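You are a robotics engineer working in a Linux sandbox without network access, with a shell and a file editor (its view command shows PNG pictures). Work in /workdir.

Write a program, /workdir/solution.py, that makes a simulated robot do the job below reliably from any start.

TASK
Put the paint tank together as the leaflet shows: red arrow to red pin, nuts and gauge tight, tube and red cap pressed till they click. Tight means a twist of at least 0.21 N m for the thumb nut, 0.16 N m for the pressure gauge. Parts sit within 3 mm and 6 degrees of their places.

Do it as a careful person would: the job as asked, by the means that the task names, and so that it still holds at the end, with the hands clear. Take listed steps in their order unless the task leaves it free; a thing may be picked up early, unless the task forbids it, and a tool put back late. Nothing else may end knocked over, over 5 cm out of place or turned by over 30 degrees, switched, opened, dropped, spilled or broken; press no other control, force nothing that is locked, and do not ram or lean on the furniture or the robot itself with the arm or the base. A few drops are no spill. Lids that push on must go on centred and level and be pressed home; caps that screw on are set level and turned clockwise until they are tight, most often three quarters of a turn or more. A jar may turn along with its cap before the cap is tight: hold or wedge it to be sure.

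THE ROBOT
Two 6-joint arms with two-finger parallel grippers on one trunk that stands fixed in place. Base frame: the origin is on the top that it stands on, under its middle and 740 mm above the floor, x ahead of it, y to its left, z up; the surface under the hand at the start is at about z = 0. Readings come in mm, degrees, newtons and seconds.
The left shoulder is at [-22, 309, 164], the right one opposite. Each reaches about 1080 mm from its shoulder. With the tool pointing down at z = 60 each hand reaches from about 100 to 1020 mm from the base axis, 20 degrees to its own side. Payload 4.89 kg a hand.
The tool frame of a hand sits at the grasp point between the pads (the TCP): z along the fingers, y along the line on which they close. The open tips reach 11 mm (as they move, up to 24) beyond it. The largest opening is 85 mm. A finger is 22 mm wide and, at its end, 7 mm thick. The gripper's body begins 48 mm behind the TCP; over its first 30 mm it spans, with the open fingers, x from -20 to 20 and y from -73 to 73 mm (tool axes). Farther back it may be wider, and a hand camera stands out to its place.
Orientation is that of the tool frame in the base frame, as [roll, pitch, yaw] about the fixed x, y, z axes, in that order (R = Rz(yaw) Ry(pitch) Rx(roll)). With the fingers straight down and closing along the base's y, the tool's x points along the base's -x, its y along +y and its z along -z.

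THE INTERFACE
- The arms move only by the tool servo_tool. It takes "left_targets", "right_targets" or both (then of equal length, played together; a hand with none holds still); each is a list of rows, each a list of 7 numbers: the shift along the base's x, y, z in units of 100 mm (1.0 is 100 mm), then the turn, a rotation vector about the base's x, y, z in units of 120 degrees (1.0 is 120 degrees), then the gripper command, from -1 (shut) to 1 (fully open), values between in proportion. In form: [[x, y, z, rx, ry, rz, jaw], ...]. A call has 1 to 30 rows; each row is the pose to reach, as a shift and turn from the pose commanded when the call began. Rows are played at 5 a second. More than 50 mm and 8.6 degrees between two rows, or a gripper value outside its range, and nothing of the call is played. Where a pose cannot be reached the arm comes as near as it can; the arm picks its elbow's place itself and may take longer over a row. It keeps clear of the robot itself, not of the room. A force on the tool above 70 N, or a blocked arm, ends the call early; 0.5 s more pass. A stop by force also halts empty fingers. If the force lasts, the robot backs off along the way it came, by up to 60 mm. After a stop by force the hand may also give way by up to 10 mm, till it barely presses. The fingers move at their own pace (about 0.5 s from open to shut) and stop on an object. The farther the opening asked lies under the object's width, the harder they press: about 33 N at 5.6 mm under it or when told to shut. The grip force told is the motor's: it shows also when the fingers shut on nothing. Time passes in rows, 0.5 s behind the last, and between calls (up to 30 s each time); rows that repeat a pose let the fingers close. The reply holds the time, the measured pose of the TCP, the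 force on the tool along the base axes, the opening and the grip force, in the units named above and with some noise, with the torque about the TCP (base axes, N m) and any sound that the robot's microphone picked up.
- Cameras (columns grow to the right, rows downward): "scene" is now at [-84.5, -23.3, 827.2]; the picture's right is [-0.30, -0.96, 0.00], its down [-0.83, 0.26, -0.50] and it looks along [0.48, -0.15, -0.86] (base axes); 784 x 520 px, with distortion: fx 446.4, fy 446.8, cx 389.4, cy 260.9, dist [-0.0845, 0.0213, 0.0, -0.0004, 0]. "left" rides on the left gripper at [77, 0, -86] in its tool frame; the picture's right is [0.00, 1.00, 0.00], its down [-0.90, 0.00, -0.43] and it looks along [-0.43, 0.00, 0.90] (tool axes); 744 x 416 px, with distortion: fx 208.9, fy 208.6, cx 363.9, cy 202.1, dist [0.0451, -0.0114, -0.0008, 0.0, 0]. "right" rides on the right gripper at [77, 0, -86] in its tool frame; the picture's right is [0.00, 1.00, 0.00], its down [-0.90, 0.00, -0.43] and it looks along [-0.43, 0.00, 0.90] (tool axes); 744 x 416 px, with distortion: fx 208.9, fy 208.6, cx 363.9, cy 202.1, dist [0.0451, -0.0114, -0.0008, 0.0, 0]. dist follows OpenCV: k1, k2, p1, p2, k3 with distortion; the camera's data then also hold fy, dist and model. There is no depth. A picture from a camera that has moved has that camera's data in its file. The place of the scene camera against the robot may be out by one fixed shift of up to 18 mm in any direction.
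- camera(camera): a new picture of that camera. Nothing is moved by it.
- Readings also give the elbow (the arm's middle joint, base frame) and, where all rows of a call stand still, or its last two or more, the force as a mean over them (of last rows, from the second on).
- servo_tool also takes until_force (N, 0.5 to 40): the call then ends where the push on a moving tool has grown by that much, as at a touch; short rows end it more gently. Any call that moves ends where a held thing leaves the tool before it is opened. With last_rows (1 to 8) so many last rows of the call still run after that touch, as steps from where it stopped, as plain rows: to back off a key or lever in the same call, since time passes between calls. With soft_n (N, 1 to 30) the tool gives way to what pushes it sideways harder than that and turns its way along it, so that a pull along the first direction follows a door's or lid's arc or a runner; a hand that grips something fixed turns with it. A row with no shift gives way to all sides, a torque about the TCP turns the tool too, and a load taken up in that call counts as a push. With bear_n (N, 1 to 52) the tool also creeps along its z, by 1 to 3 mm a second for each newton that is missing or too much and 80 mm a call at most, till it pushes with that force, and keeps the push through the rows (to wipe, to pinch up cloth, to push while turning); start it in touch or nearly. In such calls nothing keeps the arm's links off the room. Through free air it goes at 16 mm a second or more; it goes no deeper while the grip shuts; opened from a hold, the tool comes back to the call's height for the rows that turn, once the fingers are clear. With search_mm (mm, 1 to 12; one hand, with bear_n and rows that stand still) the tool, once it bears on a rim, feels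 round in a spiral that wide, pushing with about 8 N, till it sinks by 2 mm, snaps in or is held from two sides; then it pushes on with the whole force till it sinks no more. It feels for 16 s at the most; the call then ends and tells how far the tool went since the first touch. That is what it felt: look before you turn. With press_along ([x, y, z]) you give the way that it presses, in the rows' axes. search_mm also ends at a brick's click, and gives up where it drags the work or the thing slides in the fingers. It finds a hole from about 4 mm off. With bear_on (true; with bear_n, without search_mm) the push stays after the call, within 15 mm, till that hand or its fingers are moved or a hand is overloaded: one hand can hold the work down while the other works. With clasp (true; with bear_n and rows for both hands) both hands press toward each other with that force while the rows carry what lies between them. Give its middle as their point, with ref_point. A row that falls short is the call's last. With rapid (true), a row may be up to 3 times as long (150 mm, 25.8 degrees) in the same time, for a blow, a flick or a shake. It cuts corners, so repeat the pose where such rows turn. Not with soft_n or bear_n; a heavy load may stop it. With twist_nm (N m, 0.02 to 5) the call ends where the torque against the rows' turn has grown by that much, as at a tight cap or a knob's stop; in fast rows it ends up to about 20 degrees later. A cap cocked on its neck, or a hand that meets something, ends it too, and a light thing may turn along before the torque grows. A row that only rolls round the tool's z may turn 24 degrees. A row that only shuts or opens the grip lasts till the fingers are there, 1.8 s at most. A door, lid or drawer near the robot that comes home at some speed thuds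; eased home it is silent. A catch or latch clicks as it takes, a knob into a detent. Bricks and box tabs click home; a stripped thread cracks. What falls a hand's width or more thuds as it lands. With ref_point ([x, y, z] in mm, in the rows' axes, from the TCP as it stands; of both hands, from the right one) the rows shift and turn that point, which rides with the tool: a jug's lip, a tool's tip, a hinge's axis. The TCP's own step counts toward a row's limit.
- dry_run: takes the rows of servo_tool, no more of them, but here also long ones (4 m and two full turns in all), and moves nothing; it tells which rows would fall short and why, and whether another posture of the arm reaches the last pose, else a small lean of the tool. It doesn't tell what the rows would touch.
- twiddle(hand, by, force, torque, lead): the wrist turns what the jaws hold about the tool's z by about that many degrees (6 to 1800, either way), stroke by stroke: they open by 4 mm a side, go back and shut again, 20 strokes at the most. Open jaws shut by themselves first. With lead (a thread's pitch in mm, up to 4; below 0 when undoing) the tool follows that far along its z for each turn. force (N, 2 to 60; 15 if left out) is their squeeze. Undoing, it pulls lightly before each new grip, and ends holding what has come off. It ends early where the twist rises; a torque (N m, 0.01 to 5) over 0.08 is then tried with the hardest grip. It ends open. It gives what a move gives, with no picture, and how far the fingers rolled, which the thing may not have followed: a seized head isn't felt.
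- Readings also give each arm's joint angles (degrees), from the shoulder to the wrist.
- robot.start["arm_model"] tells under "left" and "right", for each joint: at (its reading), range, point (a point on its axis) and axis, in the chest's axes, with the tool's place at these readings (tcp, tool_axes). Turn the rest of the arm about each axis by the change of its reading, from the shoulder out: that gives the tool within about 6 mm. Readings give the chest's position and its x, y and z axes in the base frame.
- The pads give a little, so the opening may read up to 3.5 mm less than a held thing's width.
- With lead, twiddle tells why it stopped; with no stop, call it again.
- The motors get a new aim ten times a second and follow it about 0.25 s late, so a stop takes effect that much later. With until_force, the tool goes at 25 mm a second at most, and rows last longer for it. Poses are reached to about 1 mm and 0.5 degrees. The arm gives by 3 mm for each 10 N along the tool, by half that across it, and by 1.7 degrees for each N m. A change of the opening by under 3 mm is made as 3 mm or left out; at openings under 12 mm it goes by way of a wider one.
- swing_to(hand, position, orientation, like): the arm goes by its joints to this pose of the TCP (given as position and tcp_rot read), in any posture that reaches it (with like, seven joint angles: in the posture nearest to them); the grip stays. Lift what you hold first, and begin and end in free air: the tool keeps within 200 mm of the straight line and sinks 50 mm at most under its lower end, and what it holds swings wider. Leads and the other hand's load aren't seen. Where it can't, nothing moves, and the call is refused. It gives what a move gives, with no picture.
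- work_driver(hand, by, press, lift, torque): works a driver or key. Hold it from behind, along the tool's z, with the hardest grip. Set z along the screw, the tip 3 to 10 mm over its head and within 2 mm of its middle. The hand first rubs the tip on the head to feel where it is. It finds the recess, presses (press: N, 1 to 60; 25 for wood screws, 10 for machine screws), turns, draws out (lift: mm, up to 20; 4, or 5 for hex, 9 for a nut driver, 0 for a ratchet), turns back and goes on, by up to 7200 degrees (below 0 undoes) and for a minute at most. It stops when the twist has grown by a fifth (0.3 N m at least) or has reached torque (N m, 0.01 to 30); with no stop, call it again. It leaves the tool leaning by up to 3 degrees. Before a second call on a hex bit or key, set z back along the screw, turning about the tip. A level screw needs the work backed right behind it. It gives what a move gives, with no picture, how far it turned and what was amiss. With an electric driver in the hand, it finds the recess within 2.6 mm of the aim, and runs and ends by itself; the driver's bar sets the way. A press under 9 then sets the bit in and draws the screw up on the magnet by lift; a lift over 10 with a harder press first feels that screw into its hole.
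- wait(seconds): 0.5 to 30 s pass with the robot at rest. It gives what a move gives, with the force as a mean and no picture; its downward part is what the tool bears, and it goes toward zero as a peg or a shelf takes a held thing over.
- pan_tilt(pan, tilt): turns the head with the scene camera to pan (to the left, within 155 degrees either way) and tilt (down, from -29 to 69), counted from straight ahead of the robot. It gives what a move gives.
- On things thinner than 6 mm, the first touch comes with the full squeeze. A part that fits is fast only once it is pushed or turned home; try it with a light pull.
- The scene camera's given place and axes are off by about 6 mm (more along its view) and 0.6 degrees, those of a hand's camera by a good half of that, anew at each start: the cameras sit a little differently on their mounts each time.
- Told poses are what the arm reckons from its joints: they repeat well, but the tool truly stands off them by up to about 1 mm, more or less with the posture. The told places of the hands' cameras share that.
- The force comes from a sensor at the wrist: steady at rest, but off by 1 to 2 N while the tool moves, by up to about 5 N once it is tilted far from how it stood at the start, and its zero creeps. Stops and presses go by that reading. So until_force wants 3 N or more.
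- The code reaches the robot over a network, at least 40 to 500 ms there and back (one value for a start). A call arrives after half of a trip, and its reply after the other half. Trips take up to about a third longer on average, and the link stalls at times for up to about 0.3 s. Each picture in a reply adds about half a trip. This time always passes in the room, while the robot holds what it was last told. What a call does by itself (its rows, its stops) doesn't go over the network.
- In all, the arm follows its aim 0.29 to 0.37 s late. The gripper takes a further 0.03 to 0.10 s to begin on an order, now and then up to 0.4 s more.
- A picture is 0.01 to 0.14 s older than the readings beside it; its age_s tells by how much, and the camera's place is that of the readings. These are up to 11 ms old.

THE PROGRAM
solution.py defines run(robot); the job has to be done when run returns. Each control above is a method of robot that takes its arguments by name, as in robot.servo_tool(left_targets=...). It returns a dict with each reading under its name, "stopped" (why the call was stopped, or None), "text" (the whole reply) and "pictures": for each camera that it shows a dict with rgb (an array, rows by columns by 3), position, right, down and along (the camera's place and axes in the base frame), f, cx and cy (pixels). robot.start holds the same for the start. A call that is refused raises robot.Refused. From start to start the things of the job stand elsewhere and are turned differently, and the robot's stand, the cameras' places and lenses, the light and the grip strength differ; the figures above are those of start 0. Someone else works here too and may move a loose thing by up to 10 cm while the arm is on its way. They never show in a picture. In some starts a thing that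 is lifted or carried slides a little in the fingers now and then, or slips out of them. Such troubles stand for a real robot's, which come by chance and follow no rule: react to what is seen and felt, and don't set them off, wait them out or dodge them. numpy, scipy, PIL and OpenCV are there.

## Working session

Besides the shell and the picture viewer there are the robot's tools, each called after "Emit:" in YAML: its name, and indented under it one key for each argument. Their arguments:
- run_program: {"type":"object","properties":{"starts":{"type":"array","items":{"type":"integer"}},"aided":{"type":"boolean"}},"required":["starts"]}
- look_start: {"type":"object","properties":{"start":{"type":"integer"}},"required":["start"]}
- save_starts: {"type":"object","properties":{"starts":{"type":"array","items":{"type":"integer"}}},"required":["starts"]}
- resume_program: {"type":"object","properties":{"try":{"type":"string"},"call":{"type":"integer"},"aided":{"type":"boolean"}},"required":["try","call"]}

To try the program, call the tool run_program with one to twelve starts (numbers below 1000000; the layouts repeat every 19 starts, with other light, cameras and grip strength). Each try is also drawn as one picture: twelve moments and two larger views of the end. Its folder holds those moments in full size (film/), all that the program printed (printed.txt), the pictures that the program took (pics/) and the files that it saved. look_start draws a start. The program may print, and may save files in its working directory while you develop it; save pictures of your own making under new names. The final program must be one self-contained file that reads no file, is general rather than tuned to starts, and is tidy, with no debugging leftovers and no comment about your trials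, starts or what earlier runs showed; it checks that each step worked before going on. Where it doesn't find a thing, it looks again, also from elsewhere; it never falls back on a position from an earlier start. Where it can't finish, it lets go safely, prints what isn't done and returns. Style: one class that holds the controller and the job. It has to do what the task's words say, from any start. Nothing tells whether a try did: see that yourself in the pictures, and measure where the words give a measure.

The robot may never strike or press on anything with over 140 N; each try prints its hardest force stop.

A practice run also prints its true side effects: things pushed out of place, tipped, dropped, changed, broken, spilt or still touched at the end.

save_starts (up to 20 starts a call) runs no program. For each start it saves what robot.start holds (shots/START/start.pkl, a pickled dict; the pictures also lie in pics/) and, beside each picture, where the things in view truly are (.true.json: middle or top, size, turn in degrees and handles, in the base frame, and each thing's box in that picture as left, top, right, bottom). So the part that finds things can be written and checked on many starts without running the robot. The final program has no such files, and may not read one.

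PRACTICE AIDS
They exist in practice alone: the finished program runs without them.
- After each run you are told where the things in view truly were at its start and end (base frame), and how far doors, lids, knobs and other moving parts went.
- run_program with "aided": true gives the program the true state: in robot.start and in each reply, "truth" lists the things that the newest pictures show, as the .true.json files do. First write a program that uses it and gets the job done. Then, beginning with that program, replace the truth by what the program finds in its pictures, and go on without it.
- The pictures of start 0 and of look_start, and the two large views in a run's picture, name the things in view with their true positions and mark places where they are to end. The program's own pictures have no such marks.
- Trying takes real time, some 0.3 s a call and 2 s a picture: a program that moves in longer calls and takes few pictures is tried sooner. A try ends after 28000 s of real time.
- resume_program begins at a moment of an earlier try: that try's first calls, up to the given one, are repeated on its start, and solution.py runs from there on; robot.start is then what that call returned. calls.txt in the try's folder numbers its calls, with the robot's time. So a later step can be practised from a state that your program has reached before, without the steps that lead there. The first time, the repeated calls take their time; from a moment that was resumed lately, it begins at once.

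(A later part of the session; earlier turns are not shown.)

```bash
cd /workdir && cat mk.sh && wc -l src/*.py && cat src/0_head.py src/1_motion.py
```

```text
#!/bin/bash
# builds core.py (importable) and solution.py; an optional dev tail replaces the entry point
cd /workdir; cat src/[0-8]_*.py > core.py
if [ -n "$1" ]; then cat core.py $1 > solution.py; else cat core.py src/9_run.py > solution.py; fi
python3 -m py_compile solution.py
  266 src/0_head.py
  310 src/1_motion.py
   77 src/2_view.py
  154 src/3_match.py
  280 src/4_survey.py
  262 src/5_handle.py
  174 src/6_job.py
    3 src/9_run.py
 1526 total
"""Puts the paint tank together: liner, gasket, cover, four nuts, gauge, tube, red cap.

Lengths are in mm, angles in degrees and forces in N. A pose is a point and a rotation
matrix in the base frame.
"""

from collections import namedtuple
from types import SimpleNamespace

import cv2
import numpy as np
from scipy.ndimage import map_coordinates, maximum_filter
from scipy.optimize import least_squares
from scipy.signal import fftconvolve
from scipy.spatial.transform import Rotation

HANDS = ("left", "right")
UP = np.array([0.0, 0.0, 1.0])
LEVEL = np.zeros(2)

# The arm: link lengths, sideways offsets, and the joint ranges less a reserve.
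UPPER_ARM, FOREARM, WRIST, HAND = 425.0, 392.0, 100.0, 242.0
SHOULDER_OFFSET, ELBOW_OFFSET, WRIST_OFFSET = 138.0, 7.0, 134.0
JOINT_LOW = np.array([-165.0, -90.0, 14.0, -60.0, 15.0, -168.0])
JOINT_HIGH = np.array([165.0, 107.0, 160.0, 268.0, 165.0, 168.0])
# How far the robot itself keeps the hand from each of the arm's first links.
OWN_RESERVE = (38, 17, 24, 4, 8)
OPEN = 85.0
HOVER, SEAT_HOVER = 48.0, 25.0
# The further room that a path leaves round things where it can; where it can't, the arm goes slowly.
BERTH = 20.0

# The tank and its cover. Heights are those of the assembled tank.
FLANGE_RADIUS, FLANGE_Z = 92.0, 112.0
BORE_RADIUS, COLLAR_Z = 54.5, 118.0
BOLT_CIRCLE, STUD_Z, PIN_Z = 79.0, 141.0, 132.0
STUD_ANGLES = (45.0, 225.0, 135.0, 315.0)
COVER_Z = 120.0
PLATE, BOSS, PORT, STEM = 5.0, 26.0, 28.0, 40.0
FITTING_CIRCLE, ARROW_CIRCLE = 47.1, 60.5
BLOCK_PITCH = 70.0
LEAFLET_WIDTH, LEAFLET_DEPTH, LEAFLET_HEIGHT, BACK_WALL = 420.0, 184.0, 265.0, 185.0

# What shows of a thing: circles and, where a foot is given, outlines of upright cylinders.
# The sign is 1 where the channel is higher outside, -1 where inside, 0 where it may be either.
Ring = namedtuple("Ring", "radius top sign channel foot out angle sides",
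                  defaults=(0, "light", None, 0.0, 0.0, 0))
RINGS = {
    "tank": [Ring(FLANGE_RADIUS, FLANGE_Z), Ring(BORE_RADIUS + 1, COLLAR_Z)],
    "liner": [Ring(53.7, 102, -1), Ring(50.9, 102, 1)],
    "gasket": [Ring(70, 8, 1, foot=0), Ring(58, 0, -1, foot=8)],
    "cover": [Ring(FLANGE_RADIUS, PLATE, -1)],
    "nut": [Ring(13.7, 16, 1, foot=5), Ring(4.3, 16, 1)],
    "gauge": [Ring(18.1, 37.3, -1), Ring(21, 37.3, 1, foot=20)],
    "tube": [Ring(9, 136, -1, "warm", 122)],
    "cap": [Ring(14, 20, -1, "red", 0)],
}
# The same in more detail, for measuring. Angles count from the pin or the arrow.
DETAILS = {
    **RINGS,
    "tank": [Ring(FLANGE_RADIUS, FLANGE_Z), Ring(BORE_RADIUS, COLLAR_Z, 1),
             Ring(2.5, PIN_Z, -1, "red", FLANGE_Z, BOLT_CIRCLE)],
    "cover": [Ring(FLANGE_RADIUS, PLATE), Ring(4, BOSS, 1), Ring(12.2, BOSS),
              Ring(5.2, PLATE + 0.5, -1, "red", out=ARROW_CIRCLE, sides=3),
              Ring(5, PORT, 1, out=FITTING_CIRCLE, angle=90),
              Ring(12.5, BOSS, 1, foot=PLATE + 0.5, out=FITTING_CIRCLE, angle=-90),
              *[Ring(4.1, PLATE, 1, out=BOLT_CIRCLE, angle=a) for a in (0, *STUD_ANGLES)]],
}
# The radii and heights at which the red pin and the red arrow show.
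MARKS = {"tank": (BOLT_CIRCLE, np.linspace(FLANGE_Z, PIN_Z, 6)),
         "cover": (ARROW_CIRCLE + np.linspace(-5, 5, 5), PLATE)}
# For a part that has fallen: what shows of it from any side, the blob that it makes from afar,
# the score that this needs, and the tilts at which the part may come to rest.
Fallen = namedtuple("Fallen", "rings blob least tilts")
FALLEN = {
    "liner": Fallen(DETAILS["liner"], RINGS["liner"], 0.2, (0, 12)),
    "gasket": Fallen(DETAILS["gasket"], RINGS["gasket"], 0.35, (0, 12)),
    "cover": Fallen(DETAILS["cover"], RINGS["cover"], 0.35, (0, 12)),
    "nut": Fallen([*RINGS["nut"], Ring(7, 5, -1, "warm", 0)], [Ring(12, 12, -1, "dark")], 0.5,
                  (0, 37, 90, 180)),
    "gauge": Fallen([*RINGS["gauge"], Ring(4.5, 14, -1, "warm", 0)], [Ring(19, 20, -1, "dark")], 0.45,
                    (0, 49, 90, 180)),
    "tube": Fallen([Ring(9, 140, -1, "warm", 122), Ring(3.5, 120, foot=0)], [Ring(9, 9, -1, "warm")],
                   0.5, (88,)),
    "cap": Fallen([*RINGS["cap"], Ring(4, 0, 1)], [Ring(13, 14, -1, "red")], 0.55, (0, 90, 180)),
}
# The score that a sighting needs, and the height at which a thing's foot waits.
LEAST_SCORE = {"tank": 0.62, "liner": 0.34, "gasket": 0.7, "cover": 0.72, "nut": 0.8,
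               "gauge": 0.5, "tube": 0.8, "cap": 0.8}
REST = {"gauge": 30.0, "tube": 4.0}
# The room that things take, as upright cylinders: way out, angle, radius, foot, top.
BULK = {
    "tank": [(0, 0, 76, 0, 12), (0, 0, 58, 0, COLLAR_Z), (0, 0, FLANGE_RADIUS, 102, FLANGE_Z),
             (BOLT_CIRCLE, 0, 4, FLANGE_Z, PIN_Z),
             *[(BOLT_CIRCLE, a, 4, FLANGE_Z, STUD_Z) for a in STUD_ANGLES]],
    "liner": [(0, 0, 54, 0, 102)],
    "gasket": [(0, 0, 70, 0, 8)],
    "cover": [(0, 0, FLANGE_RADIUS, 0, PLATE), (0, 0, 12, 0, BOSS), (FITTING_CIRCLE, 90, 9, 0, PORT),
              (FITTING_CIRCLE, -90, 14, 0, 30), (FITTING_CIRCLE, -90, 5, 0, STEM),
              (69, -90, 8, 0, 24)],
    "nut": [(0, 0, 7, 0, 5), (0, 0, 14, 5, 16)],
    "gauge": [(0, 0, 4, 0, 20), (0, 0, 21, 20, 37)],
    "tube": [(0, 0, 4, 0, 120), (0, 0, 9, 120, 146)],
    "cap": [(0, 0, 14, 0, 20)],
    "block": [*[(out, 0, 28, 0, 40) for out in (-37, -18, 0, 18, 37)],
              *[(58, angle, 11, 0, 40) for angle in (18, -18, 162, -162)]],
}
# Where the pads hold a part (above its foot, out from its axis, beyond the TCP), the opening
# on the way to it, the width that the fingers then read, and how far the tool may lean.
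Grip = namedtuple("Grip", "height out depth opening width lean")
GRIPS = {
    "liner": Grip(95, 51.8, 18, 26, 5, 0),
    "gasket": Grip(4, 64, 22, 30, 11.6, 70),
    "cover": Grip(16, 0, 16.5, 44, 24, 10),
    "nut": Grip(10, 0, 17.5, 44, 27.6, 70),
    "gauge": Grip(28, 0, 13, 53, 41.6, 60),
    "tube": Grip(130, 0, 13, 36, 18, 60),
    "cap": Grip(12, 0, 17, 44, 28, 70),
}
# Heights of a part's foot on the tank: where it would meet a rim if it missed, under which it is
# surely in, how far it is lowered, where it then rests, and where it is once it is home.
Seat = namedtuple("Seat", "rim entered lowest rest home")
SEATS = {
    "liner": Seat(STUD_Z, 100, 20, 12.5, 12.5),
    "gasket": Seat(STUD_Z, 122, 113, FLANGE_Z, FLANGE_Z),
    "cover": Seat(STUD_Z, 126, 115, COVER_Z, COVER_Z),
    "nut": Seat(STUD_Z, 137, 129, 133, 125.5),
    "gauge": Seat(COVER_Z + PORT, 145.5, 139, 143, 138.5),
    "tube": Seat(COVER_Z + BOSS, 120, 32, 26, 24.5),
    "cap": Seat(COVER_Z + STEM, 155, 146, 149.5, 148),
}
WIDE, SMALL = ("liner", "gasket", "cover"), ("nut", "gauge", "cap")
# How far each value of a part's pose may be off what is expected, in the fingers or in its seat.
PLAY = {"liner": (2, 2, 3, 0, 2, 2), "gasket": (7, 7, 4, 0, 4, 4), "cover": (2, 2, 3, 2, 2, 2)}
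ROD_RADIUS = 3.5
# How far the liner swings toward the fingers as they open.
LINER_SWING = 1.5
# How far from the liner's axis the shut fingertips meet its wall.
LINER_WALL = 47.4
# The leaflet's steps: a part, the radius and angle of its spot on the tank, and what is done to
# it there. One tight nut alone would lever the cover up, so all four are run down first.
Step = namedtuple("Step", "kind spot finish")
STEPS = [*[Step(kind, (0, 0), "settle") for kind in WIDE],
         *[Step("nut", (BOLT_CIRCLE, angle), "run_down") for angle in STUD_ANGLES],
         *[Step("nut", (BOLT_CIRCLE, angle), "tighten") for angle in STUD_ANGLES[::-1]],
         Step("gauge", (FITTING_CIRCLE, 90), "tighten"), Step("tube", (0, 0), "press"),
         Step("cap", (FITTING_CIRCLE, -90), "press")]
# The pitch of a part's thread, and the twist in N m that it is turned to.
THREADS = {"nut": (1.25, 0.3), "gauge": (1.5, 0.22)}
# The merit under which a hold would take the robot into something.
NO_ROOM = -45
ATTEMPTS = 9


def spin(axis, degrees):
    """The rotation matrix of a turn about one of the base's axes."""
    return Rotation.from_euler(axis, degrees, degrees=True).as_matrix()


def tool_axes(yaw, lean=0.0):
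    """Fingers down, camera behind them as seen along yaw, fingers leaning that way by lean."""
    return spin("z", yaw) @ spin("y", -lean) @ np.diag([-1.0, 1.0, -1.0])


def turn_between(first, second):
    """The rotation vector that takes one orientation to another."""
    return Rotation.from_matrix(second @ np.swapaxes(first, -1, -2)).as_rotvec(degrees=True)


def polar(radius, degrees, z=0.0):
    """Points given by radius, angle and height."""
    a = np.radians(degrees)
    return np.stack(np.broadcast_arrays(radius * np.cos(a), radius * np.sin(a), z), -1)


def bearing(vector):
    """The direction of a vector as seen from above."""
    return float(np.degrees(np.arctan2(vector[1], vector[0])))


def apart(a, b):
    """The distance between two points as seen from above."""
    return float(np.hypot(a[0] - b[0], a[1] - b[1]))


def wrap(degrees):
    """The same angle between -180 and 180."""
    return (degrees + 180.0) % 360.0 - 180.0


def tip_reach(opening):
    """How far the fingertips stand beyond the TCP at an opening."""
    return float(np.interp(opening, [0, 28, 50, 70, OPEN], [24.3, 24.2, 21.4, 16.5, 11.0]))


def stance(pose):
    """The axes of a thing whose pose is x, y, z, yaw and a tilt about x and y."""
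    return Rotation.from_rotvec([*pose[4:6], 0], degrees=True).as_matrix() @ spin("z", pose[3])


def tilt_of(axis):
    """The tilt about x and y that takes the upright to a direction."""
    return polar(np.degrees(np.arctan2(np.hypot(*axis[:2]), axis[2])), bearing(axis) + 90)[:2]


def on_side(pose):
    """Whether a part with a pose lies on its side."""
    return 25 < np.hypot(*pose[4:]) < 150


def tool_pose(hold, place, yaw, tilt=LEVEL):
    """The pose of the tool that has a hold on a part which stands at a place."""
    turn = stance([*place, yaw, *tilt])
    return place + turn @ hold[0], turn @ hold[1]


class Thing:
    """A thing with the middle of its foot at a place; once fitted it has a spot on the tank."""

    def __init__(self, kind, place, yaw=0.0, tilt=LEVEL, spot=None):
        self.kind, self.spot = kind, spot
        self.place, self.yaw, self.tilt = np.array(place, float), yaw, tilt
        self.bulk, self.rings = BULK.get(kind, ()), DETAILS.get(kind)

    @property
    def pose(self):
        return np.r_[self.place, self.yaw, self.tilt]

    @pose.setter
    def pose(self, pose):
        self.place, self.yaw, self.tilt = np.array(pose[:3]), pose[3], np.array(pose[4:])

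    @property
    def tipped(self):
        """The angle by which it has tipped over; 0 if it stands or merely leans."""
        angle = np.hypot(*self.tilt)
        return angle * (angle > 25)

    @property
    def ground(self):
        """The point under a part's grip on the surface that bears it."""
        grip = self.place + GRIPS[self.kind].height * stance(self.pose)[:, 2]
        return np.r_[grip[:2], self.columns()[:, 3].min()]

    def columns(self):
        """Upright cylinders that hold the thing as it lies: x, y, radius, foot, top."""
        axes, rows = stance(self.pose), []
        cos, sin = abs(axes[2, 2]), np.hypot(*axes[:2, 2])
        for out, angle, radius, foot, top in self.bulk:
            count = 1 + int((top - foot) * sin / 12)
            half = (top - foot) / count / 2
            rise = half * cos + radius * sin
            rows += [(x, y, radius + half * sin, z - rise, z + rise) for x, y, z in
                     self.place + polar(out, angle, foot + half * np.arange(1, 2 * count, 2)) @ axes.T]
        return np.array(rows)


def lying(kind, ground, tilt, yaw=0.0):
    """The pose of a part that rests with a tilt on a surface, its grip over a point of that."""
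    return np.r_[ground - Thing(kind, (0, 0, 0), tilt=tilt).ground, yaw, tilt]


class Setback(Exception):
    """A step did not work out; it may at another attempt."""


class PaintTankJob:
    """The controller for both arms and the job that it does."""

    def __init__(self, robot):
        self.robot = robot
        self.reply = robot.start
        chest = np.array(robot.start["chest position"], float)
        self.base = {h: chest + robot.start["arm_model"][h]["point"][0] for h in HANDS}
        self.mount = {h: np.zeros(6) for h in HANDS}
        self.hand = "right"
        self.opening = OPEN
        self.clear_z, self.way_out = 0.0, UP
        self.heading, self.shunned = tool_axes(0), []
        self.held = self.hold = self.source = self.clearing = None
        self.snapped = False
        self.things = []
        self.tank = self.leaflet = self.wall = None
        self.block = Thing("block", (0, 0, 0))
        self.chance = np.random.default_rng(0)
        self.steps = list(STEPS)

    # ------------------------------------------------------------------ readings and moves

    def call(self, control, **arguments):
        try:
            self.reply = getattr(self.robot, control)(**arguments)
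        except self.robot.Refused as reason:
            raise Setback(f"the robot refused: {reason}") from reason
        self.snapped |= any(line.startswith("heard") and ("snap" in line or "click" in line)
                            for line in self.reply["text"].splitlines())

    def reading(self, name, hand=None):
        return np.array(self.reply[f"{hand or self.hand}_{name}"], float)

    def pose(self, hand=None):
        axes = Rotation.from_euler("xyz", self.reading("tcp_rot", hand), degrees=True).as_matrix()
        return self.reading("position", hand), axes

    def posture(self, hand=None):
        return np.delete(self.reading("joint angles", hand), 2)

    def width(self, hand=None):
        return float(self.reading("grip_width", hand))

    def play(self, shifts, turns, **options):
        """Plays rows of shifts and turns in one call; true if the call ran to its end."""
        jaw = np.full((len(shifts), 1), 2 * self.opening / OPEN - 1)
        rows = np.hstack([np.asarray(shifts) / 100.0, np.asarray(turns) / 120.0, jaw])
        self.call("servo_tool", **{f"{self.hand}_targets": rows.tolist()}, **options)
        if self.held and not self.grips(self.held):
            kind, self.held = self.held.kind, None
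            raise Setback(f"the {kind} has left the fingers")
        return not self.reply["stopped"]

    def grips(self, item):
        """Whether the fingers stand as wide as they do on a part."""
        width = GRIPS[item.kind].width
        return abs(self.width() - width) < min(4, 0.6 * width)

    def shift(self, by, turn=(0, 0, 0), step=30.0, **options):
        """Moves the tool along a straight line; true if nothing stopped it."""
        count = max(1, int(np.ceil(max(np.linalg.norm(by) / step, np.linalg.norm(turn) / 8))))
        for first in range(0, count, 30):
            share = np.arange(1, min(30, count - first) + 1)[:, None] / count
            if not self.play(share * by, share * turn, **options):
                return False
        return True

    def move(self, point, axes, **options):
        """Moves the tool straight to a pose; true if nothing stopped it."""
        here, now = self.pose()
        return self.shift(point - here, turn_between(now, axes), **options)

    def set_fingers(self, opening):
        self.opening = float(opening)
        self.shift(np.zeros(3))

    def travel(self, point, axes):
        """Takes the tool to a pose on a path that keeps the arm and its load clear."""
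        self.heading = axes
        path = self.plan_path(self.solve(point[None], axes[None])[0])
        points, frames = self.skeleton(path)[1:]
        strides = np.where(self.clearance(path[::5], berth=BERTH) > 0, 46, 22)
        self.clear_z, self.way_out, kept = 0.0, UP, [0]
        for i in range(1, len(points) - 1):
            if (np.linalg.norm(points[i + 1] - points[kept[-1]]) > strides[i // 5]
                    or np.linalg.norm(turn_between(frames[kept[-1]], frames[i + 1])) > 8):
                kept.append(i)
        kept.append(len(points) - 1)
        for first in range(0, len(kept) - 1, 21):
            start, rows = kept[first], kept[first + 1:first + 22]
            if not self.play(points[rows] - points[start], turn_between(frames[start], frames[rows])):
                raise Setback(f"the arm was stopped: {self.reply['stopped']}")
        here, now = self.pose()
        if np.linalg.norm(here - point) > 8 or np.linalg.norm(turn_between(now, axes)) > 4:
            raise Setback("the arm fell short of its pose")
        self.clear_z = point[2]

    def rise(self):
        """Draws the tool straight back to the height at which it last arrived."""
        self.shift(self.way_out / self.way_out[2] * max(self.clear_z - self.pose()[0][2], 0), step=12)

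    # ------------------------------------------------------------------ the arm's geometry

    def solve(self, points, axes):
        """The joint angles for tool poses; NaN where a pose is out of reach."""
        mirror = np.array([1.0, -1.0 if self.hand == "left" else 1.0, 1.0])
        x, z = axes[:, :, 0] * mirror, axes[:, :, 2] * mirror
        wrist = (points - self.base[self.hand]) * mirror - HAND * z
        with np.errstate(invalid="ignore"):
            swing = (np.arctan2(wrist[:, 1], wrist[:, 0])
                     - np.arcsin(WRIST_OFFSET / np.hypot(wrist[:, 0], wrist[:, 1])))
            out, side = polar(1, np.degrees(swing)), polar(1, np.degrees(swing) + 90)
            dip = np.arctan2(-(z * out).sum(1), -z[:, 2])
            reach = (wrist * out).sum(1) - WRIST * np.cos(dip)
            rise = wrist[:, 2] + WRIST * np.sin(dip)
            elbow = np.arccos((reach ** 2 + rise ** 2 - UPPER_ARM ** 2 - FOREARM ** 2)
                              / (2 * UPPER_ARM * FOREARM))
            shoulder = np.arctan2(reach, rise) - np.arctan2(
                FOREARM * np.sin(elbow), UPPER_ARM + FOREARM * np.cos(elbow))
            back = np.sin(dip)[:, None] * UP - np.cos(dip)[:, None] * out
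            roll = np.arctan2((np.cross(back, x) * z).sum(1), (back * x).sum(1))
            joints = np.degrees(np.stack([swing, shoulder, elbow, shoulder + elbow - dip,
                                          np.arccos((z * side).sum(1)), roll], 1))
            joints[~((joints >= JOINT_LOW) & (joints <= JOINT_HIGH)).all(1)] = np.nan
        return joints

    def skeleton(self, joints, hand=None):
        """For postures: the corners of the arm from its foot outward, then the tool poses."""
        hand = hand or self.hand
        swing, shoulder, elbow, bend, tilt, roll = np.radians(joints).T[:, :, None]
        out, side = polar(1, joints[:, 0]), polar(1, joints[:, 0] + 90)
        dip = shoulder + elbow - bend
        upper = UPPER_ARM * (np.sin(shoulder) * out + np.cos(shoulder) * UP)
        fore = FOREARM * (np.sin(shoulder + elbow) * out + np.cos(shoulder + elbow) * UP)
        link = np.cos(dip) * out - np.sin(dip) * UP
        z = np.cos(tilt) * side - np.sin(tilt) * (np.cos(dip) * UP + np.sin(dip) * out)
        x = -np.cos(roll) * link - np.sin(roll) * np.cross(z, link)
        wrist = upper + fore + WRIST_OFFSET * side
        corners = np.stack([
            0 * out - 110 * UP, 0 * out, (SHOULDER_OFFSET + 10) * side,
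            (SHOULDER_OFFSET + 10) * side + upper, ELBOW_OFFSET * side + upper,
            ELBOW_OFFSET * side + upper + fore, wrist, wrist + WRIST * link,
            wrist + WRIST * link + 100 * z, wrist + WRIST * link + HAND * z], 1)
        mirror = np.array([1.0, -1.0 if hand == "left" else 1.0, 1.0])
        corners, x, z = corners * mirror + self.base[hand], x * mirror, z * mirror
        return corners[:, :-1], corners[:, -1], np.stack([x, np.cross(z, x), z], 2)

    @staticmethod
    def arm_balls(corners):
        """Balls that fill the links: their centres, radii and the link of each."""
        links = ((66, 2), (62, 2), (56, 8), (60, 3), (46, 8), (56, 3), (50, 3), (48, 3))
        centres, radii, owners = [], [], []
        for i, (radius, count) in enumerate(links):
            for share in np.arange(count) / (count - (i == len(links) - 1)):
                centres.append(corners[:, i] + share * (corners[:, i + 1] - corners[:, i]))
                radii.append(max(radius, 62 - 50 * share) if i in (2, 4) else radius)
                owners.append(i)
        return np.stack(centres, 1), np.array(radii, float), np.array(owners)

    @staticmethod
    def tool_balls(opening):
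        """Balls that fill the gripper and its camera, as x, y, z, radius in the tool frame."""
        tip, half = tip_reach(opening), opening / 2
        balls = [(0, 0, -112, 44), (0, 0, -84, 42), (50, 0, -116, 22), (82, 0, -97, 32)]
        for s in (-1, 1):
            balls += [(x, s * (half + 4), tip - z, 6) for x in (-6, 6) for z in (6, 17)]
            balls += [(0, s * (half + 7), tip - 30, 13), (0, s * (half + 12), tip - 46, 17),
                      (0, s * (34 + 0.26 * opening), -44, 20), (0, s * 48, -72, 24)]
        return np.array(balls, float)

    def load_balls(self):
        """Small balls on the outside of the held part, in the tool frame."""
        points = np.vstack([
            polar(out, angle) + polar(radius, np.linspace(0, 360, 4 + int(radius / 3))[1:], z)
            for out, angle, radius, foot, top in self.held.bulk
            for z in np.linspace(foot, top, 2 + int((top - foot) / 25))])
        return np.c_[(points - self.hold[0]) @ self.hold[1], np.full(len(points), 2.0)]

    def obstacles(self, ignore):
        """The things on the table as upright cylinders: x, y, radius, foot, top."""
        return np.vstack([(0, 0, 60, 0, 200),
                          *[item.columns() for item in self.things if item is not ignore]])

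    def clearance(self, joints, opening=None, ignore=None, berth=0.0):
        """For postures: the room left round the arm, the gripper and a load, less reserves."""
        room = np.full(len(joints), -999.0)
        valid = ~np.isnan(joints).any(1)
        if valid.any():
            room[valid] = self.gaps(joints[valid], opening, ignore, berth).min(1)
        return room

    def gaps(self, joints, opening=None, ignore=None, berth=0.0):
        """The same for each of the balls that move."""
        corners, points, frames = self.skeleton(joints)
        arm, arm_radii, owners = self.arm_balls(corners)
        if self.hand == "right":
            # The shoulder stands out sideways, and on its way it may have had to pass the tank.
            nearest = np.maximum(joints[:, 0] + 90, bearing(self.tank.place - corners[0, 1]))
            arm[:, np.argmax(owners == 2)] = corners[:, 1] + polar(SHOULDER_OFFSET + 21, nearest)
        tool = self.tool_balls(max(self.width(), self.opening) if opening is None else opening)
        finger = tool[:, 3] < 10
        if self.held and ignore is not self.held:
            tool = np.vstack([tool, self.load_balls()])
            finger = np.r_[finger, np.zeros(len(tool) - len(finger), bool)]
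        held = points[:, None] + np.einsum("nij,kj->nki", frames, tool[:, :3])
        moving = owners >= 2
        centres = np.concatenate([arm[:, moving], held], 1)
        radii = np.r_[arm_radii[moving] + 12, tool[:, 3] + np.where(tool[:, 3] > 15, 4, 1.5)]
        x, y, z = centres.transpose(2, 0, 1)
        gaps = [np.where(np.r_[np.zeros(moving.sum(), bool), finger], 99.0, z)]
        if self.wall is not None:
            gaps.append(y - self.wall)
        if self.leaflet is not None:
            gaps.append(self.leaflet_gap(centres))
        for cx, cy, radius, foot, top in self.obstacles(ignore):
            gaps.append(self.box_gap(np.hypot(x - cx, y - cy) - radius,
                                     np.maximum(foot - z, z - top)) - berth)
        gaps.append(np.hypot(x + 0.08 * z, y) - 45)
        gaps = np.min(gaps, 0) - radii
        gaps[gaps[:, 0] < 0, 0] *= 10

        other = HANDS[1 - HANDS.index(self.hand)]
        far_corners, far_point, far_frame = self.skeleton(self.posture(other)[None], other)
        far, far_radii, _ = self.arm_balls(far_corners)
        far_tool = self.tool_balls(OPEN)
        far = np.vstack([far[0], far_point + far_tool[:, :3] @ far_frame[0].T])
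        for centre, radius in zip(far, np.r_[far_radii, far_tool[:, 3]]):
            gaps = np.minimum(gaps, np.linalg.norm(centres - centre, axis=2) - radii - radius - 15)
        outer = np.r_[owners[moving] >= 6, np.ones(len(tool), bool)]
        gripper = np.r_[np.zeros(moving.sum(), bool), np.ones(len(tool), bool)]
        camera = np.r_[np.zeros(moving.sum()), tool[:, 0] > 40]
        for i in np.flatnonzero(owners <= 4):
            reserve = np.maximum(OWN_RESERVE[owners[i]] - 19 * camera, 4)
            gap = np.linalg.norm(centres - arm[:, i, None], axis=2) - radii - reserve
            mine = gripper if owners[i] == 4 else outer
            gaps[:, mine] = np.minimum(gaps, gap - arm_radii[i])[:, mine]
        return gaps

    @staticmethod
    def box_gap(a, b):
        """The distance from a body that is bounded by two faces at right angles."""
        return np.hypot(np.maximum(a, 0), np.maximum(b, 0)) + np.minimum(np.maximum(a, b), 0)

    def leaflet_gap(self, points):
        """The distance from the leaflet's stand and from the wall behind it."""
        local = (points - self.leaflet.place) @ spin("z", self.leaflet.yaw)
        depth, across, height = np.moveaxis(local, -1, 0)
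        slope = np.arctan2(LEAFLET_HEIGHT, LEAFLET_DEPTH)
        face = np.maximum(height * np.cos(slope) - depth * np.sin(slope), height - LEAFLET_HEIGHT)
        stand = self.box_gap(face, np.abs(across) - LEAFLET_WIDTH / 2) - 5
        return np.minimum(stand, self.leaflet.place[0] + BACK_WALL - points[..., 0])

    def plan_path(self, goal):
        """Postures from the present one to a goal: straight, by higher poses, or roundabout."""
        if np.isnan(goal).any():
            raise Setback("a pose is out of the arm's reach")
        ends = np.array([self.posture(), goal])
        at_ends = {berth: self.gaps(ends, berth=berth) for berth in (0.0, BERTH)}
        _, points, frames = self.skeleton(ends)

        def line(stops, step):
            return np.vstack([np.linspace(a, b, int(np.abs(b - a).max() / step) + 2)
                              for a, b in zip(stops, stops[1:])])

        def clear(stops, berth=0.0):
            path = line(stops, 2.0)
            away = np.linalg.norm(self.skeleton(path)[1][:, None] - points, axis=2)
            # Near its ends a path may be as tight as they are.
            floor = np.minimum(at_ends[berth], at_ends[berth].min(1, keepdims=True).clip(-berth, 8))
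            needed = floor - 0.5 + (0.06 + 0.01 * berth) * np.maximum(away - 15, 0)[:, :, None]
            enough = self.gaps(path, berth=berth) >= np.minimum(needed.min(1), 8.0)
            return path, np.logical_and.accumulate(enough.all(1))

        def length(stops):
            return (np.abs(np.diff(stops, axis=0) * [2, 2, 2, 1, 1, 1]).max(1) + 3).sum()

        def ways_out(end):
            ways = [UP * h for h in (40, 90, 150, 220)]
            ways += [UP * h - frames[end][:, 2] * d for d, h in ((70, 0), (70, 70), (150, 60))]
            found = self.solve(points[end] + np.array(ways), np.array([frames[end]] * len(ways)))
            return [[ends[end]]] + [[ends[end], q] for q in found if not np.isnan(q).any()
                                    and clear([ends[end], q])[1].all()]

        def grow(tree, target):
            route = min(tree, key=lambda stops: length([stops[-1], target]))
            path, free = clear([route[-1], target])
            if free[1]:
                tree.append(route + [path[free][-1]])
            return free.all()

        trees = ways_out(0), ways_out(1)
        routes = sorted((a + b[::-1] for a in trees[0] for b in trees[1]), key=length)
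        for berths in ((BERTH, 0.0), (0.0,)):
            for stops in routes:
                if all(clear(stops, berth)[1].all() for berth in berths):
                    return line(stops, 0.4)
        for turn in range(800):
            stray = self.chance.normal(0, (20, 20, 25, 8, 8, 30))
            stray[3] += stray[1] + stray[2]
            target = ends[0] + self.chance.uniform() * (goal - ends[0]) + stray
            grow(trees[turn % 2], np.clip(target, JOINT_LOW, JOINT_HIGH))
            if grow(trees[1 - turn % 2], trees[turn % 2][-1][-1]):
                stops, short = trees[0][-1] + trees[1][-1][::-1], [0]
                while short[-1] < len(stops) - 1:
                    short.append(max(i for i in range(short[-1] + 1, len(stops)) if i == short[-1] + 1
                                     or clear([stops[short[-1]], stops[i]])[1].all()))
                return line([stops[i] for i in short], 0.4)
        raise Setback("no clear path for the arm")
```

```bash
cd /workdir && cat src/2_view.py src/3_match.py
```

```text
    # ------------------------------------------------------------------ pictures

    def look(self, camera=None):
        """A picture, by default from the hand's camera, once the robot has come to rest."""
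        camera = camera or self.hand
        self.call("wait", seconds=0.5)
        return self.view(camera, self.robot.camera(camera=camera)["pictures"][camera])

    def view(self, camera, picture):
        """A picture with its camera's data and a mask of what the robot doesn't hide."""
        axes = np.array([picture["right"], picture["down"], picture["along"]]).T
        rgb = cv2.GaussianBlur(picture["rgb"].astype(np.float32), (0, 0), 0.6)
        red, green, blue = np.log(rgb + 8).transpose(2, 0, 1)
        view = SimpleNamespace(
            camera=camera, origin=np.array(picture["position"], float),
            axes=Rotation.from_matrix(axes).as_matrix(), bend=np.array(picture["dist"], float),
            focal=np.array([picture["f"], picture["fy"]]),
            middle=np.array([picture["cx"], picture["cy"]]),
            light=np.log(rgb.mean(2) + 8), dark=-np.log(rgb.max(2) + 8), red=red - green,
            warm=green - blue)
        view.free = self.unhidden(view)
        return view

    def stand(self, view):
        """Where a camera truly stood: its told pose, corrected for how it sits on its mount."""
        mount = self.mount.get(view.camera, np.zeros(6))
        return (view.origin + view.axes @ mount[:3],
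                view.axes @ Rotation.from_rotvec(mount[3:], degrees=True).as_matrix())

    def project(self, view, points):
        """The pixels of points; far outside the picture for those that the lens can't see."""
        origin, axes = self.stand(view)
        local = (points - origin) @ axes
        flat = local[..., :2] / np.maximum(local[..., 2:], 1e-3)
        beyond = np.maximum(np.linalg.norm(flat, axis=-1, keepdims=True) / 2.12, 1)
        x, y = np.moveaxis(flat / beyond, -1, 0)
        k1, k2, p1, p2, k3 = view.bend
        r2 = x * x + y * y
        scale = 1 + r2 * (k1 + r2 * (k2 + r2 * k3))
        bent = np.stack([x * scale + 2 * p1 * x * y + p2 * (r2 + 2 * x * x),
                         y * scale + 2 * p2 * x * y + p1 * (r2 + 2 * y * y)], -1)
        return bent * np.minimum(beyond, 10) * view.focal + view.middle

    def unhidden(self, view):
        """The pixels that show neither the camera's own gripper nor an arm."""
        free = np.ones(view.light.shape, np.uint8)
        corner = np.array([(x, y, z) for x in (0, 1) for y in (0, 1) for z in (0, 1)], float)
        globe = np.vstack([polar(np.cos(t), np.arange(0, 360, 30), np.sin(t))
                           for t in np.radians([-70, -35, 0, 35, 70])])
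        bodies = []
        for hand in HANDS:
            point, frame = self.pose(hand)
            centres, radii, owners = self.arm_balls(self.skeleton(self.posture(hand)[None], hand)[0])
            shown = owners < (5 if hand == view.camera else 9)
            bodies += [c + r * globe for c, r in zip(centres[0, shown], radii[shown])]
            if hand != view.camera:
                bodies += [point + frame @ ball[:3] + (ball[3] + 3) * globe
                           for ball in self.tool_balls(self.width(hand))]
                continue
            half, tip = self.width(hand) / 2, tip_reach(self.width(hand))
            pad = (-12, half - 1, tip - 42) + corner * (24, 13, 43)
            knuckle = np.vstack([(-16, half - 1, tip - 40) + corner * (32, 26, 8),
                                 (-21, 8, -70) + corner * (42, 62, 14)])
            body = (-30, -38, -75) + corner * (60, 76, 28)
            bodies += [point + (part * (1, s, 1)) @ frame.T
                       for part in (pad, knuckle, body) for s in (-1, 1)]
        for body in bodies:
            self.cover_up(view, free, body)
        free[[0, 1, -2, -1]] = 0
        free[:, [0, 1, -2, -1]] = 0
        return free

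    @staticmethod
    def sample(image, pixels):
        """An image's values at pixels of any array shape; 0 outside it."""
        return map_coordinates(image, [pixels[..., 1], pixels[..., 0]], order=1, output=float)

    # ------------------------------------------------------------------ finding shapes

    def slopes(self, view, channel, free, grid, z):
        """An image as seen from above at a height: its edge directions, and where it has data."""
        pixels = self.project(view, np.dstack([grid.real, grid.imag, np.full(grid.shape, z)]))
        pixels = pixels.astype(np.float32)
        image = cv2.remap(getattr(view, channel), pixels, None, cv2.INTER_LINEAR,
                          borderMode=cv2.BORDER_REPLICATE)
        seen = cv2.erode(cv2.remap(free, pixels, None, cv2.INTER_NEAREST), np.ones((3, 3)))
        along_x, along_y = np.gradient(cv2.GaussianBlur(image, (0, 0), 0.8))
        slope = along_x + 1j * along_y
        faint = 0.02 if channel == "light" else 0.08
        return seen * slope / np.sqrt(np.abs(slope) ** 2 + faint ** 2), seen

    def scan(self, view, rings, middle, span, behind=()):
        """Places round a point where concentric rings show, the best first, with their scores."""
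        widest = max(ring.radius for ring in rings)
        pitch = 2.0 if widest > 30 else 1.4
        steps = np.arange(-span - widest, span + widest, pitch)
        grid = (middle[0] + steps)[:, None] + 1j * (middle[1] + steps)
        away = grid - complex(*view.origin[:2])
        free = self.unshaded(view, behind, middle[2])
        score = shown = 0.0
        for ring in rings:
            near = np.arange(-int(ring.radius / pitch) - 1, int(ring.radius / pitch) + 2) * pitch
            offset = near[:, None] + 1j * near
            band = np.maximum(1 - np.abs(np.abs(offset) - ring.radius) / pitch, 0)
            band /= band.sum() * len(rings)
            outward = -np.exp(1j * np.angle(offset))
            field, seen = self.slopes(view, ring.channel, free, grid, middle[2] + ring.top)
            if ring.foot is not None:
                low, _ = self.slopes(view, ring.channel, free, grid, middle[2] + ring.foot)
                field = (field * (ring.sign * (field * away.conj()).real > 0)
                         + low * (ring.sign * (low * away.conj()).real <= 0))
            field, outward = (ring.sign * field, outward) if ring.sign else (field ** 2, outward ** 2)
            score = score + fftconvolve(field, band * outward.conj(), "same").real
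            shown = shown + fftconvolve(seen, band, "same")
        score = score / np.maximum(shown, 0.6)
        peaks = (score == maximum_filter(score, int(min(widest, 20)))) & (score > 0.2)
        peaks &= np.abs(grid - complex(*middle[:2])) < span * 1.3
        order = np.argsort(-score[peaks])[:12]
        return [(np.array([g.real, g.imag, middle[2]]), s)
                for g, s in zip(grid[peaks][order], score[peaks][order])]

    def unshaded(self, view, things, level):
        """A view's free pixels less those that things cover with what stands above a level."""
        free = view.free.copy()
        for item in things:
            for x, y, radius, foot, top in item.columns():
                rim = (x, y, 0) + polar(radius, np.arange(0, 360, 15))
                if top > level + 0.5:
                    self.cover_up(view, free, np.vstack([rim + max(foot, level) * UP, rim + top * UP]))
        return free

    def cover_up(self, view, mask, corners):
        """Clears the pixels of a mask that a convex body covers."""
        ahead = corners[(corners - view.origin) @ view.axes[:, 2] > 5]
        if len(ahead) > 2:
            cv2.fillConvexPoly(mask, cv2.convexHull(self.project(view, ahead).astype(np.int32)), 0)

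    def contrast(self, view, channel, points, gaps):
        """How clearly a channel is higher a gap before points than a gap beyond them."""
        before, beyond = self.project(view, points - gaps), self.project(view, points + gaps)
        image = getattr(view, channel)
        seen = self.sample(view.free, before) * self.sample(view.free, beyond) > 0.99
        return seen * np.tanh((self.sample(image, before) - self.sample(image, beyond)) / 0.15)

    @staticmethod
    def outline(ring, eye):
        """Points of a ring as seen from a place, with their tangents and outward normals."""
        centre = polar(ring.out, ring.angle)
        if ring.sides:
            faces = np.repeat(ring.angle + 180 + np.arange(ring.sides) * 360 / ring.sides, 7)
            along = np.tile(np.linspace(-0.7, 0.7, 7), ring.sides) * np.tan(np.pi / ring.sides)
            points = polar(ring.radius, faces, ring.top) + polar(ring.radius * along, faces + 90)
            return centre + points, polar(1, faces + 90), polar(1, faces)
        angles = np.linspace(0, 360, int(np.clip(1.2 * ring.radius + 12, 16, 90)), endpoint=False)
        if ring.foot is None:
            return centre + polar(ring.radius, angles, ring.top), polar(1, angles + 90), polar(1, angles)
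        toward, away = bearing(eye - centre), apart(eye, centre)
        half = np.degrees(np.arccos(ring.radius / max(away, ring.radius)))
        facing, length = np.abs(wrap(angles - toward)) < half, max(ring.top - ring.foot, 0)
        count = int(length * away / np.linalg.norm(eye - centre) / 2) * (half > 0)
        pieces = ((angles[facing != (eye[2] > ring.top)], ring.top, 1),
                  (angles[facing != (eye[2] < ring.foot)], ring.foot, -1),
                  (toward + np.tile([-half, half], count),
                   np.repeat(np.linspace(ring.foot, ring.top, count + 2)[1:-1], 2), 0))
        return np.hstack([(centre + polar(ring.radius, a, z), polar(abs(end), a + 90, 1 - abs(end)),
                           polar(1, a, end * (length > 0))) for a, z, end in pieces])

    def edges(self, view, free, ring, pose, reach):
        """The edges that a picture shows near a ring's outline, to a fraction of a pixel."""
        axes = stance(pose)
        local, tangents, normals = self.outline(ring, (view.origin - pose[:3]) @ axes)
        pixels, ahead, outside = (self.project(view, pose[:3] + (local + 0.2 * d) @ axes.T)
                                  for d in (0, tangents, normals))
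        across = (ahead - pixels)[:, ::-1] * (1, -1)
        across *= np.sign((across * (outside - pixels)).sum(1))[:, None]
        across /= np.linalg.norm(across, axis=1)[:, None] + 1e-9
        steps = np.arange(-reach - 1, reach + 1.01, 0.25)
        lines = pixels[:, None] + steps[:, None] * across[:, None]
        seen = self.sample(free, lines[:, ::4]).min(1) > 0.99
        profile = cv2.remap(getattr(view, ring.channel), lines.astype(np.float32), None,
                            cv2.INTER_CUBIC)
        if ring.channel == "light":
            profile = np.exp(profile) / np.exp(profile).mean(1, keepdims=True)
        rise, steps = profile[:, 4:] - profile[:, :-4], steps[2:-2]
        strength = rise * ring.sign if ring.sign else np.abs(rise)
        middle = strength[:, 1:-1]
        crest = (middle >= strength[:, :-2]) & (middle > strength[:, 2:]) & (middle > 0)
        best = 1 + np.argmax(crest * middle / (1 + (steps[1:-1] / reach) ** 2), 1)
        rows = np.arange(len(best))
        a, b, c = (strength[rows, best + i] for i in (-1, 0, 1))
        found = seen & crest[rows, best - 1] & (b > (0.025 if ring.channel == "light" else 0.06))
        offset = steps[best] + 0.125 * (a - c) / np.minimum(a - 2 * b + c, -1e-9)
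        return SimpleNamespace(
            view=view, local=local[found], across=across[found], count=len(seen), seen=seen.sum(),
            pixels=(pixels + offset[:, None] * across)[found],
            bloom=np.outer(np.sign(rise[rows, best])[found], np.eye(2)[int(ring.channel != "light")]))

    def fit(self, views, rings, pose, slack, behind=(), mount=None, in_sight=0.35):
        """Fits a thing's pose, and a camera's mount if one is named, to the edges in views.

        The slack tells how far each value of the pose may be off. Gives the pose and the
        share of the outline in sight that bears it out.
        """
        reaches = (14, 7, 3, 1.5) if slack[0] > 5 else (4, 2.5, 1.5)
        state = np.r_[pose, self.mount[mount] if mount else np.zeros(6), 0.0, 0.0]
        slack = np.r_[slack, np.repeat([3.0, 0.4] if mount else [0, 0], 3), 0.2, 0.8]
        loose, first = slack > 0, np.r_[pose, np.zeros(8)]
        axis = stance(pose)[:, 2]
        level = pose[2] + min(height * axis[2] - ring.radius * np.hypot(*axis[:2]) for ring in rings
                              for height in (ring.top, ring.foot) if height is not None)
        masks = [self.unshaded(view, behind, level + 1) for view in views]

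        def misses(values):
            state[loose] = values
            if mount:
                self.mount[mount] = state[6:12].copy()
            axes = stance(state)
            return np.concatenate([
                ((self.project(e.view, state[:3] + e.local @ axes.T) - e.pixels) * e.across).sum(1)
                - e.bloom @ state[12:] for e in found] + [(state - first)[loose] / slack[loose] * 0.3])

        for reach in reaches:
            found = [self.edges(view, free, ring, state[:6], reach)
                     for view, free in zip(views, masks) for ring in rings]
            result = least_squares(misses, state[loose], loss="cauchy", f_scale=reach / 5,
                                   x_scale=slack[loose], max_nfev=25)
            allowed = np.concatenate([np.abs(e.bloom) @ (0.8, 1.4) for e in found])
            near = (np.abs(misses(result.x)[:-loose.sum()]) < allowed).sum()
        least = in_sight * sum(e.count for e in found) / np.sqrt(len(views))
        return state[:6], near / max(sum(e.seen for e in found), least)
```

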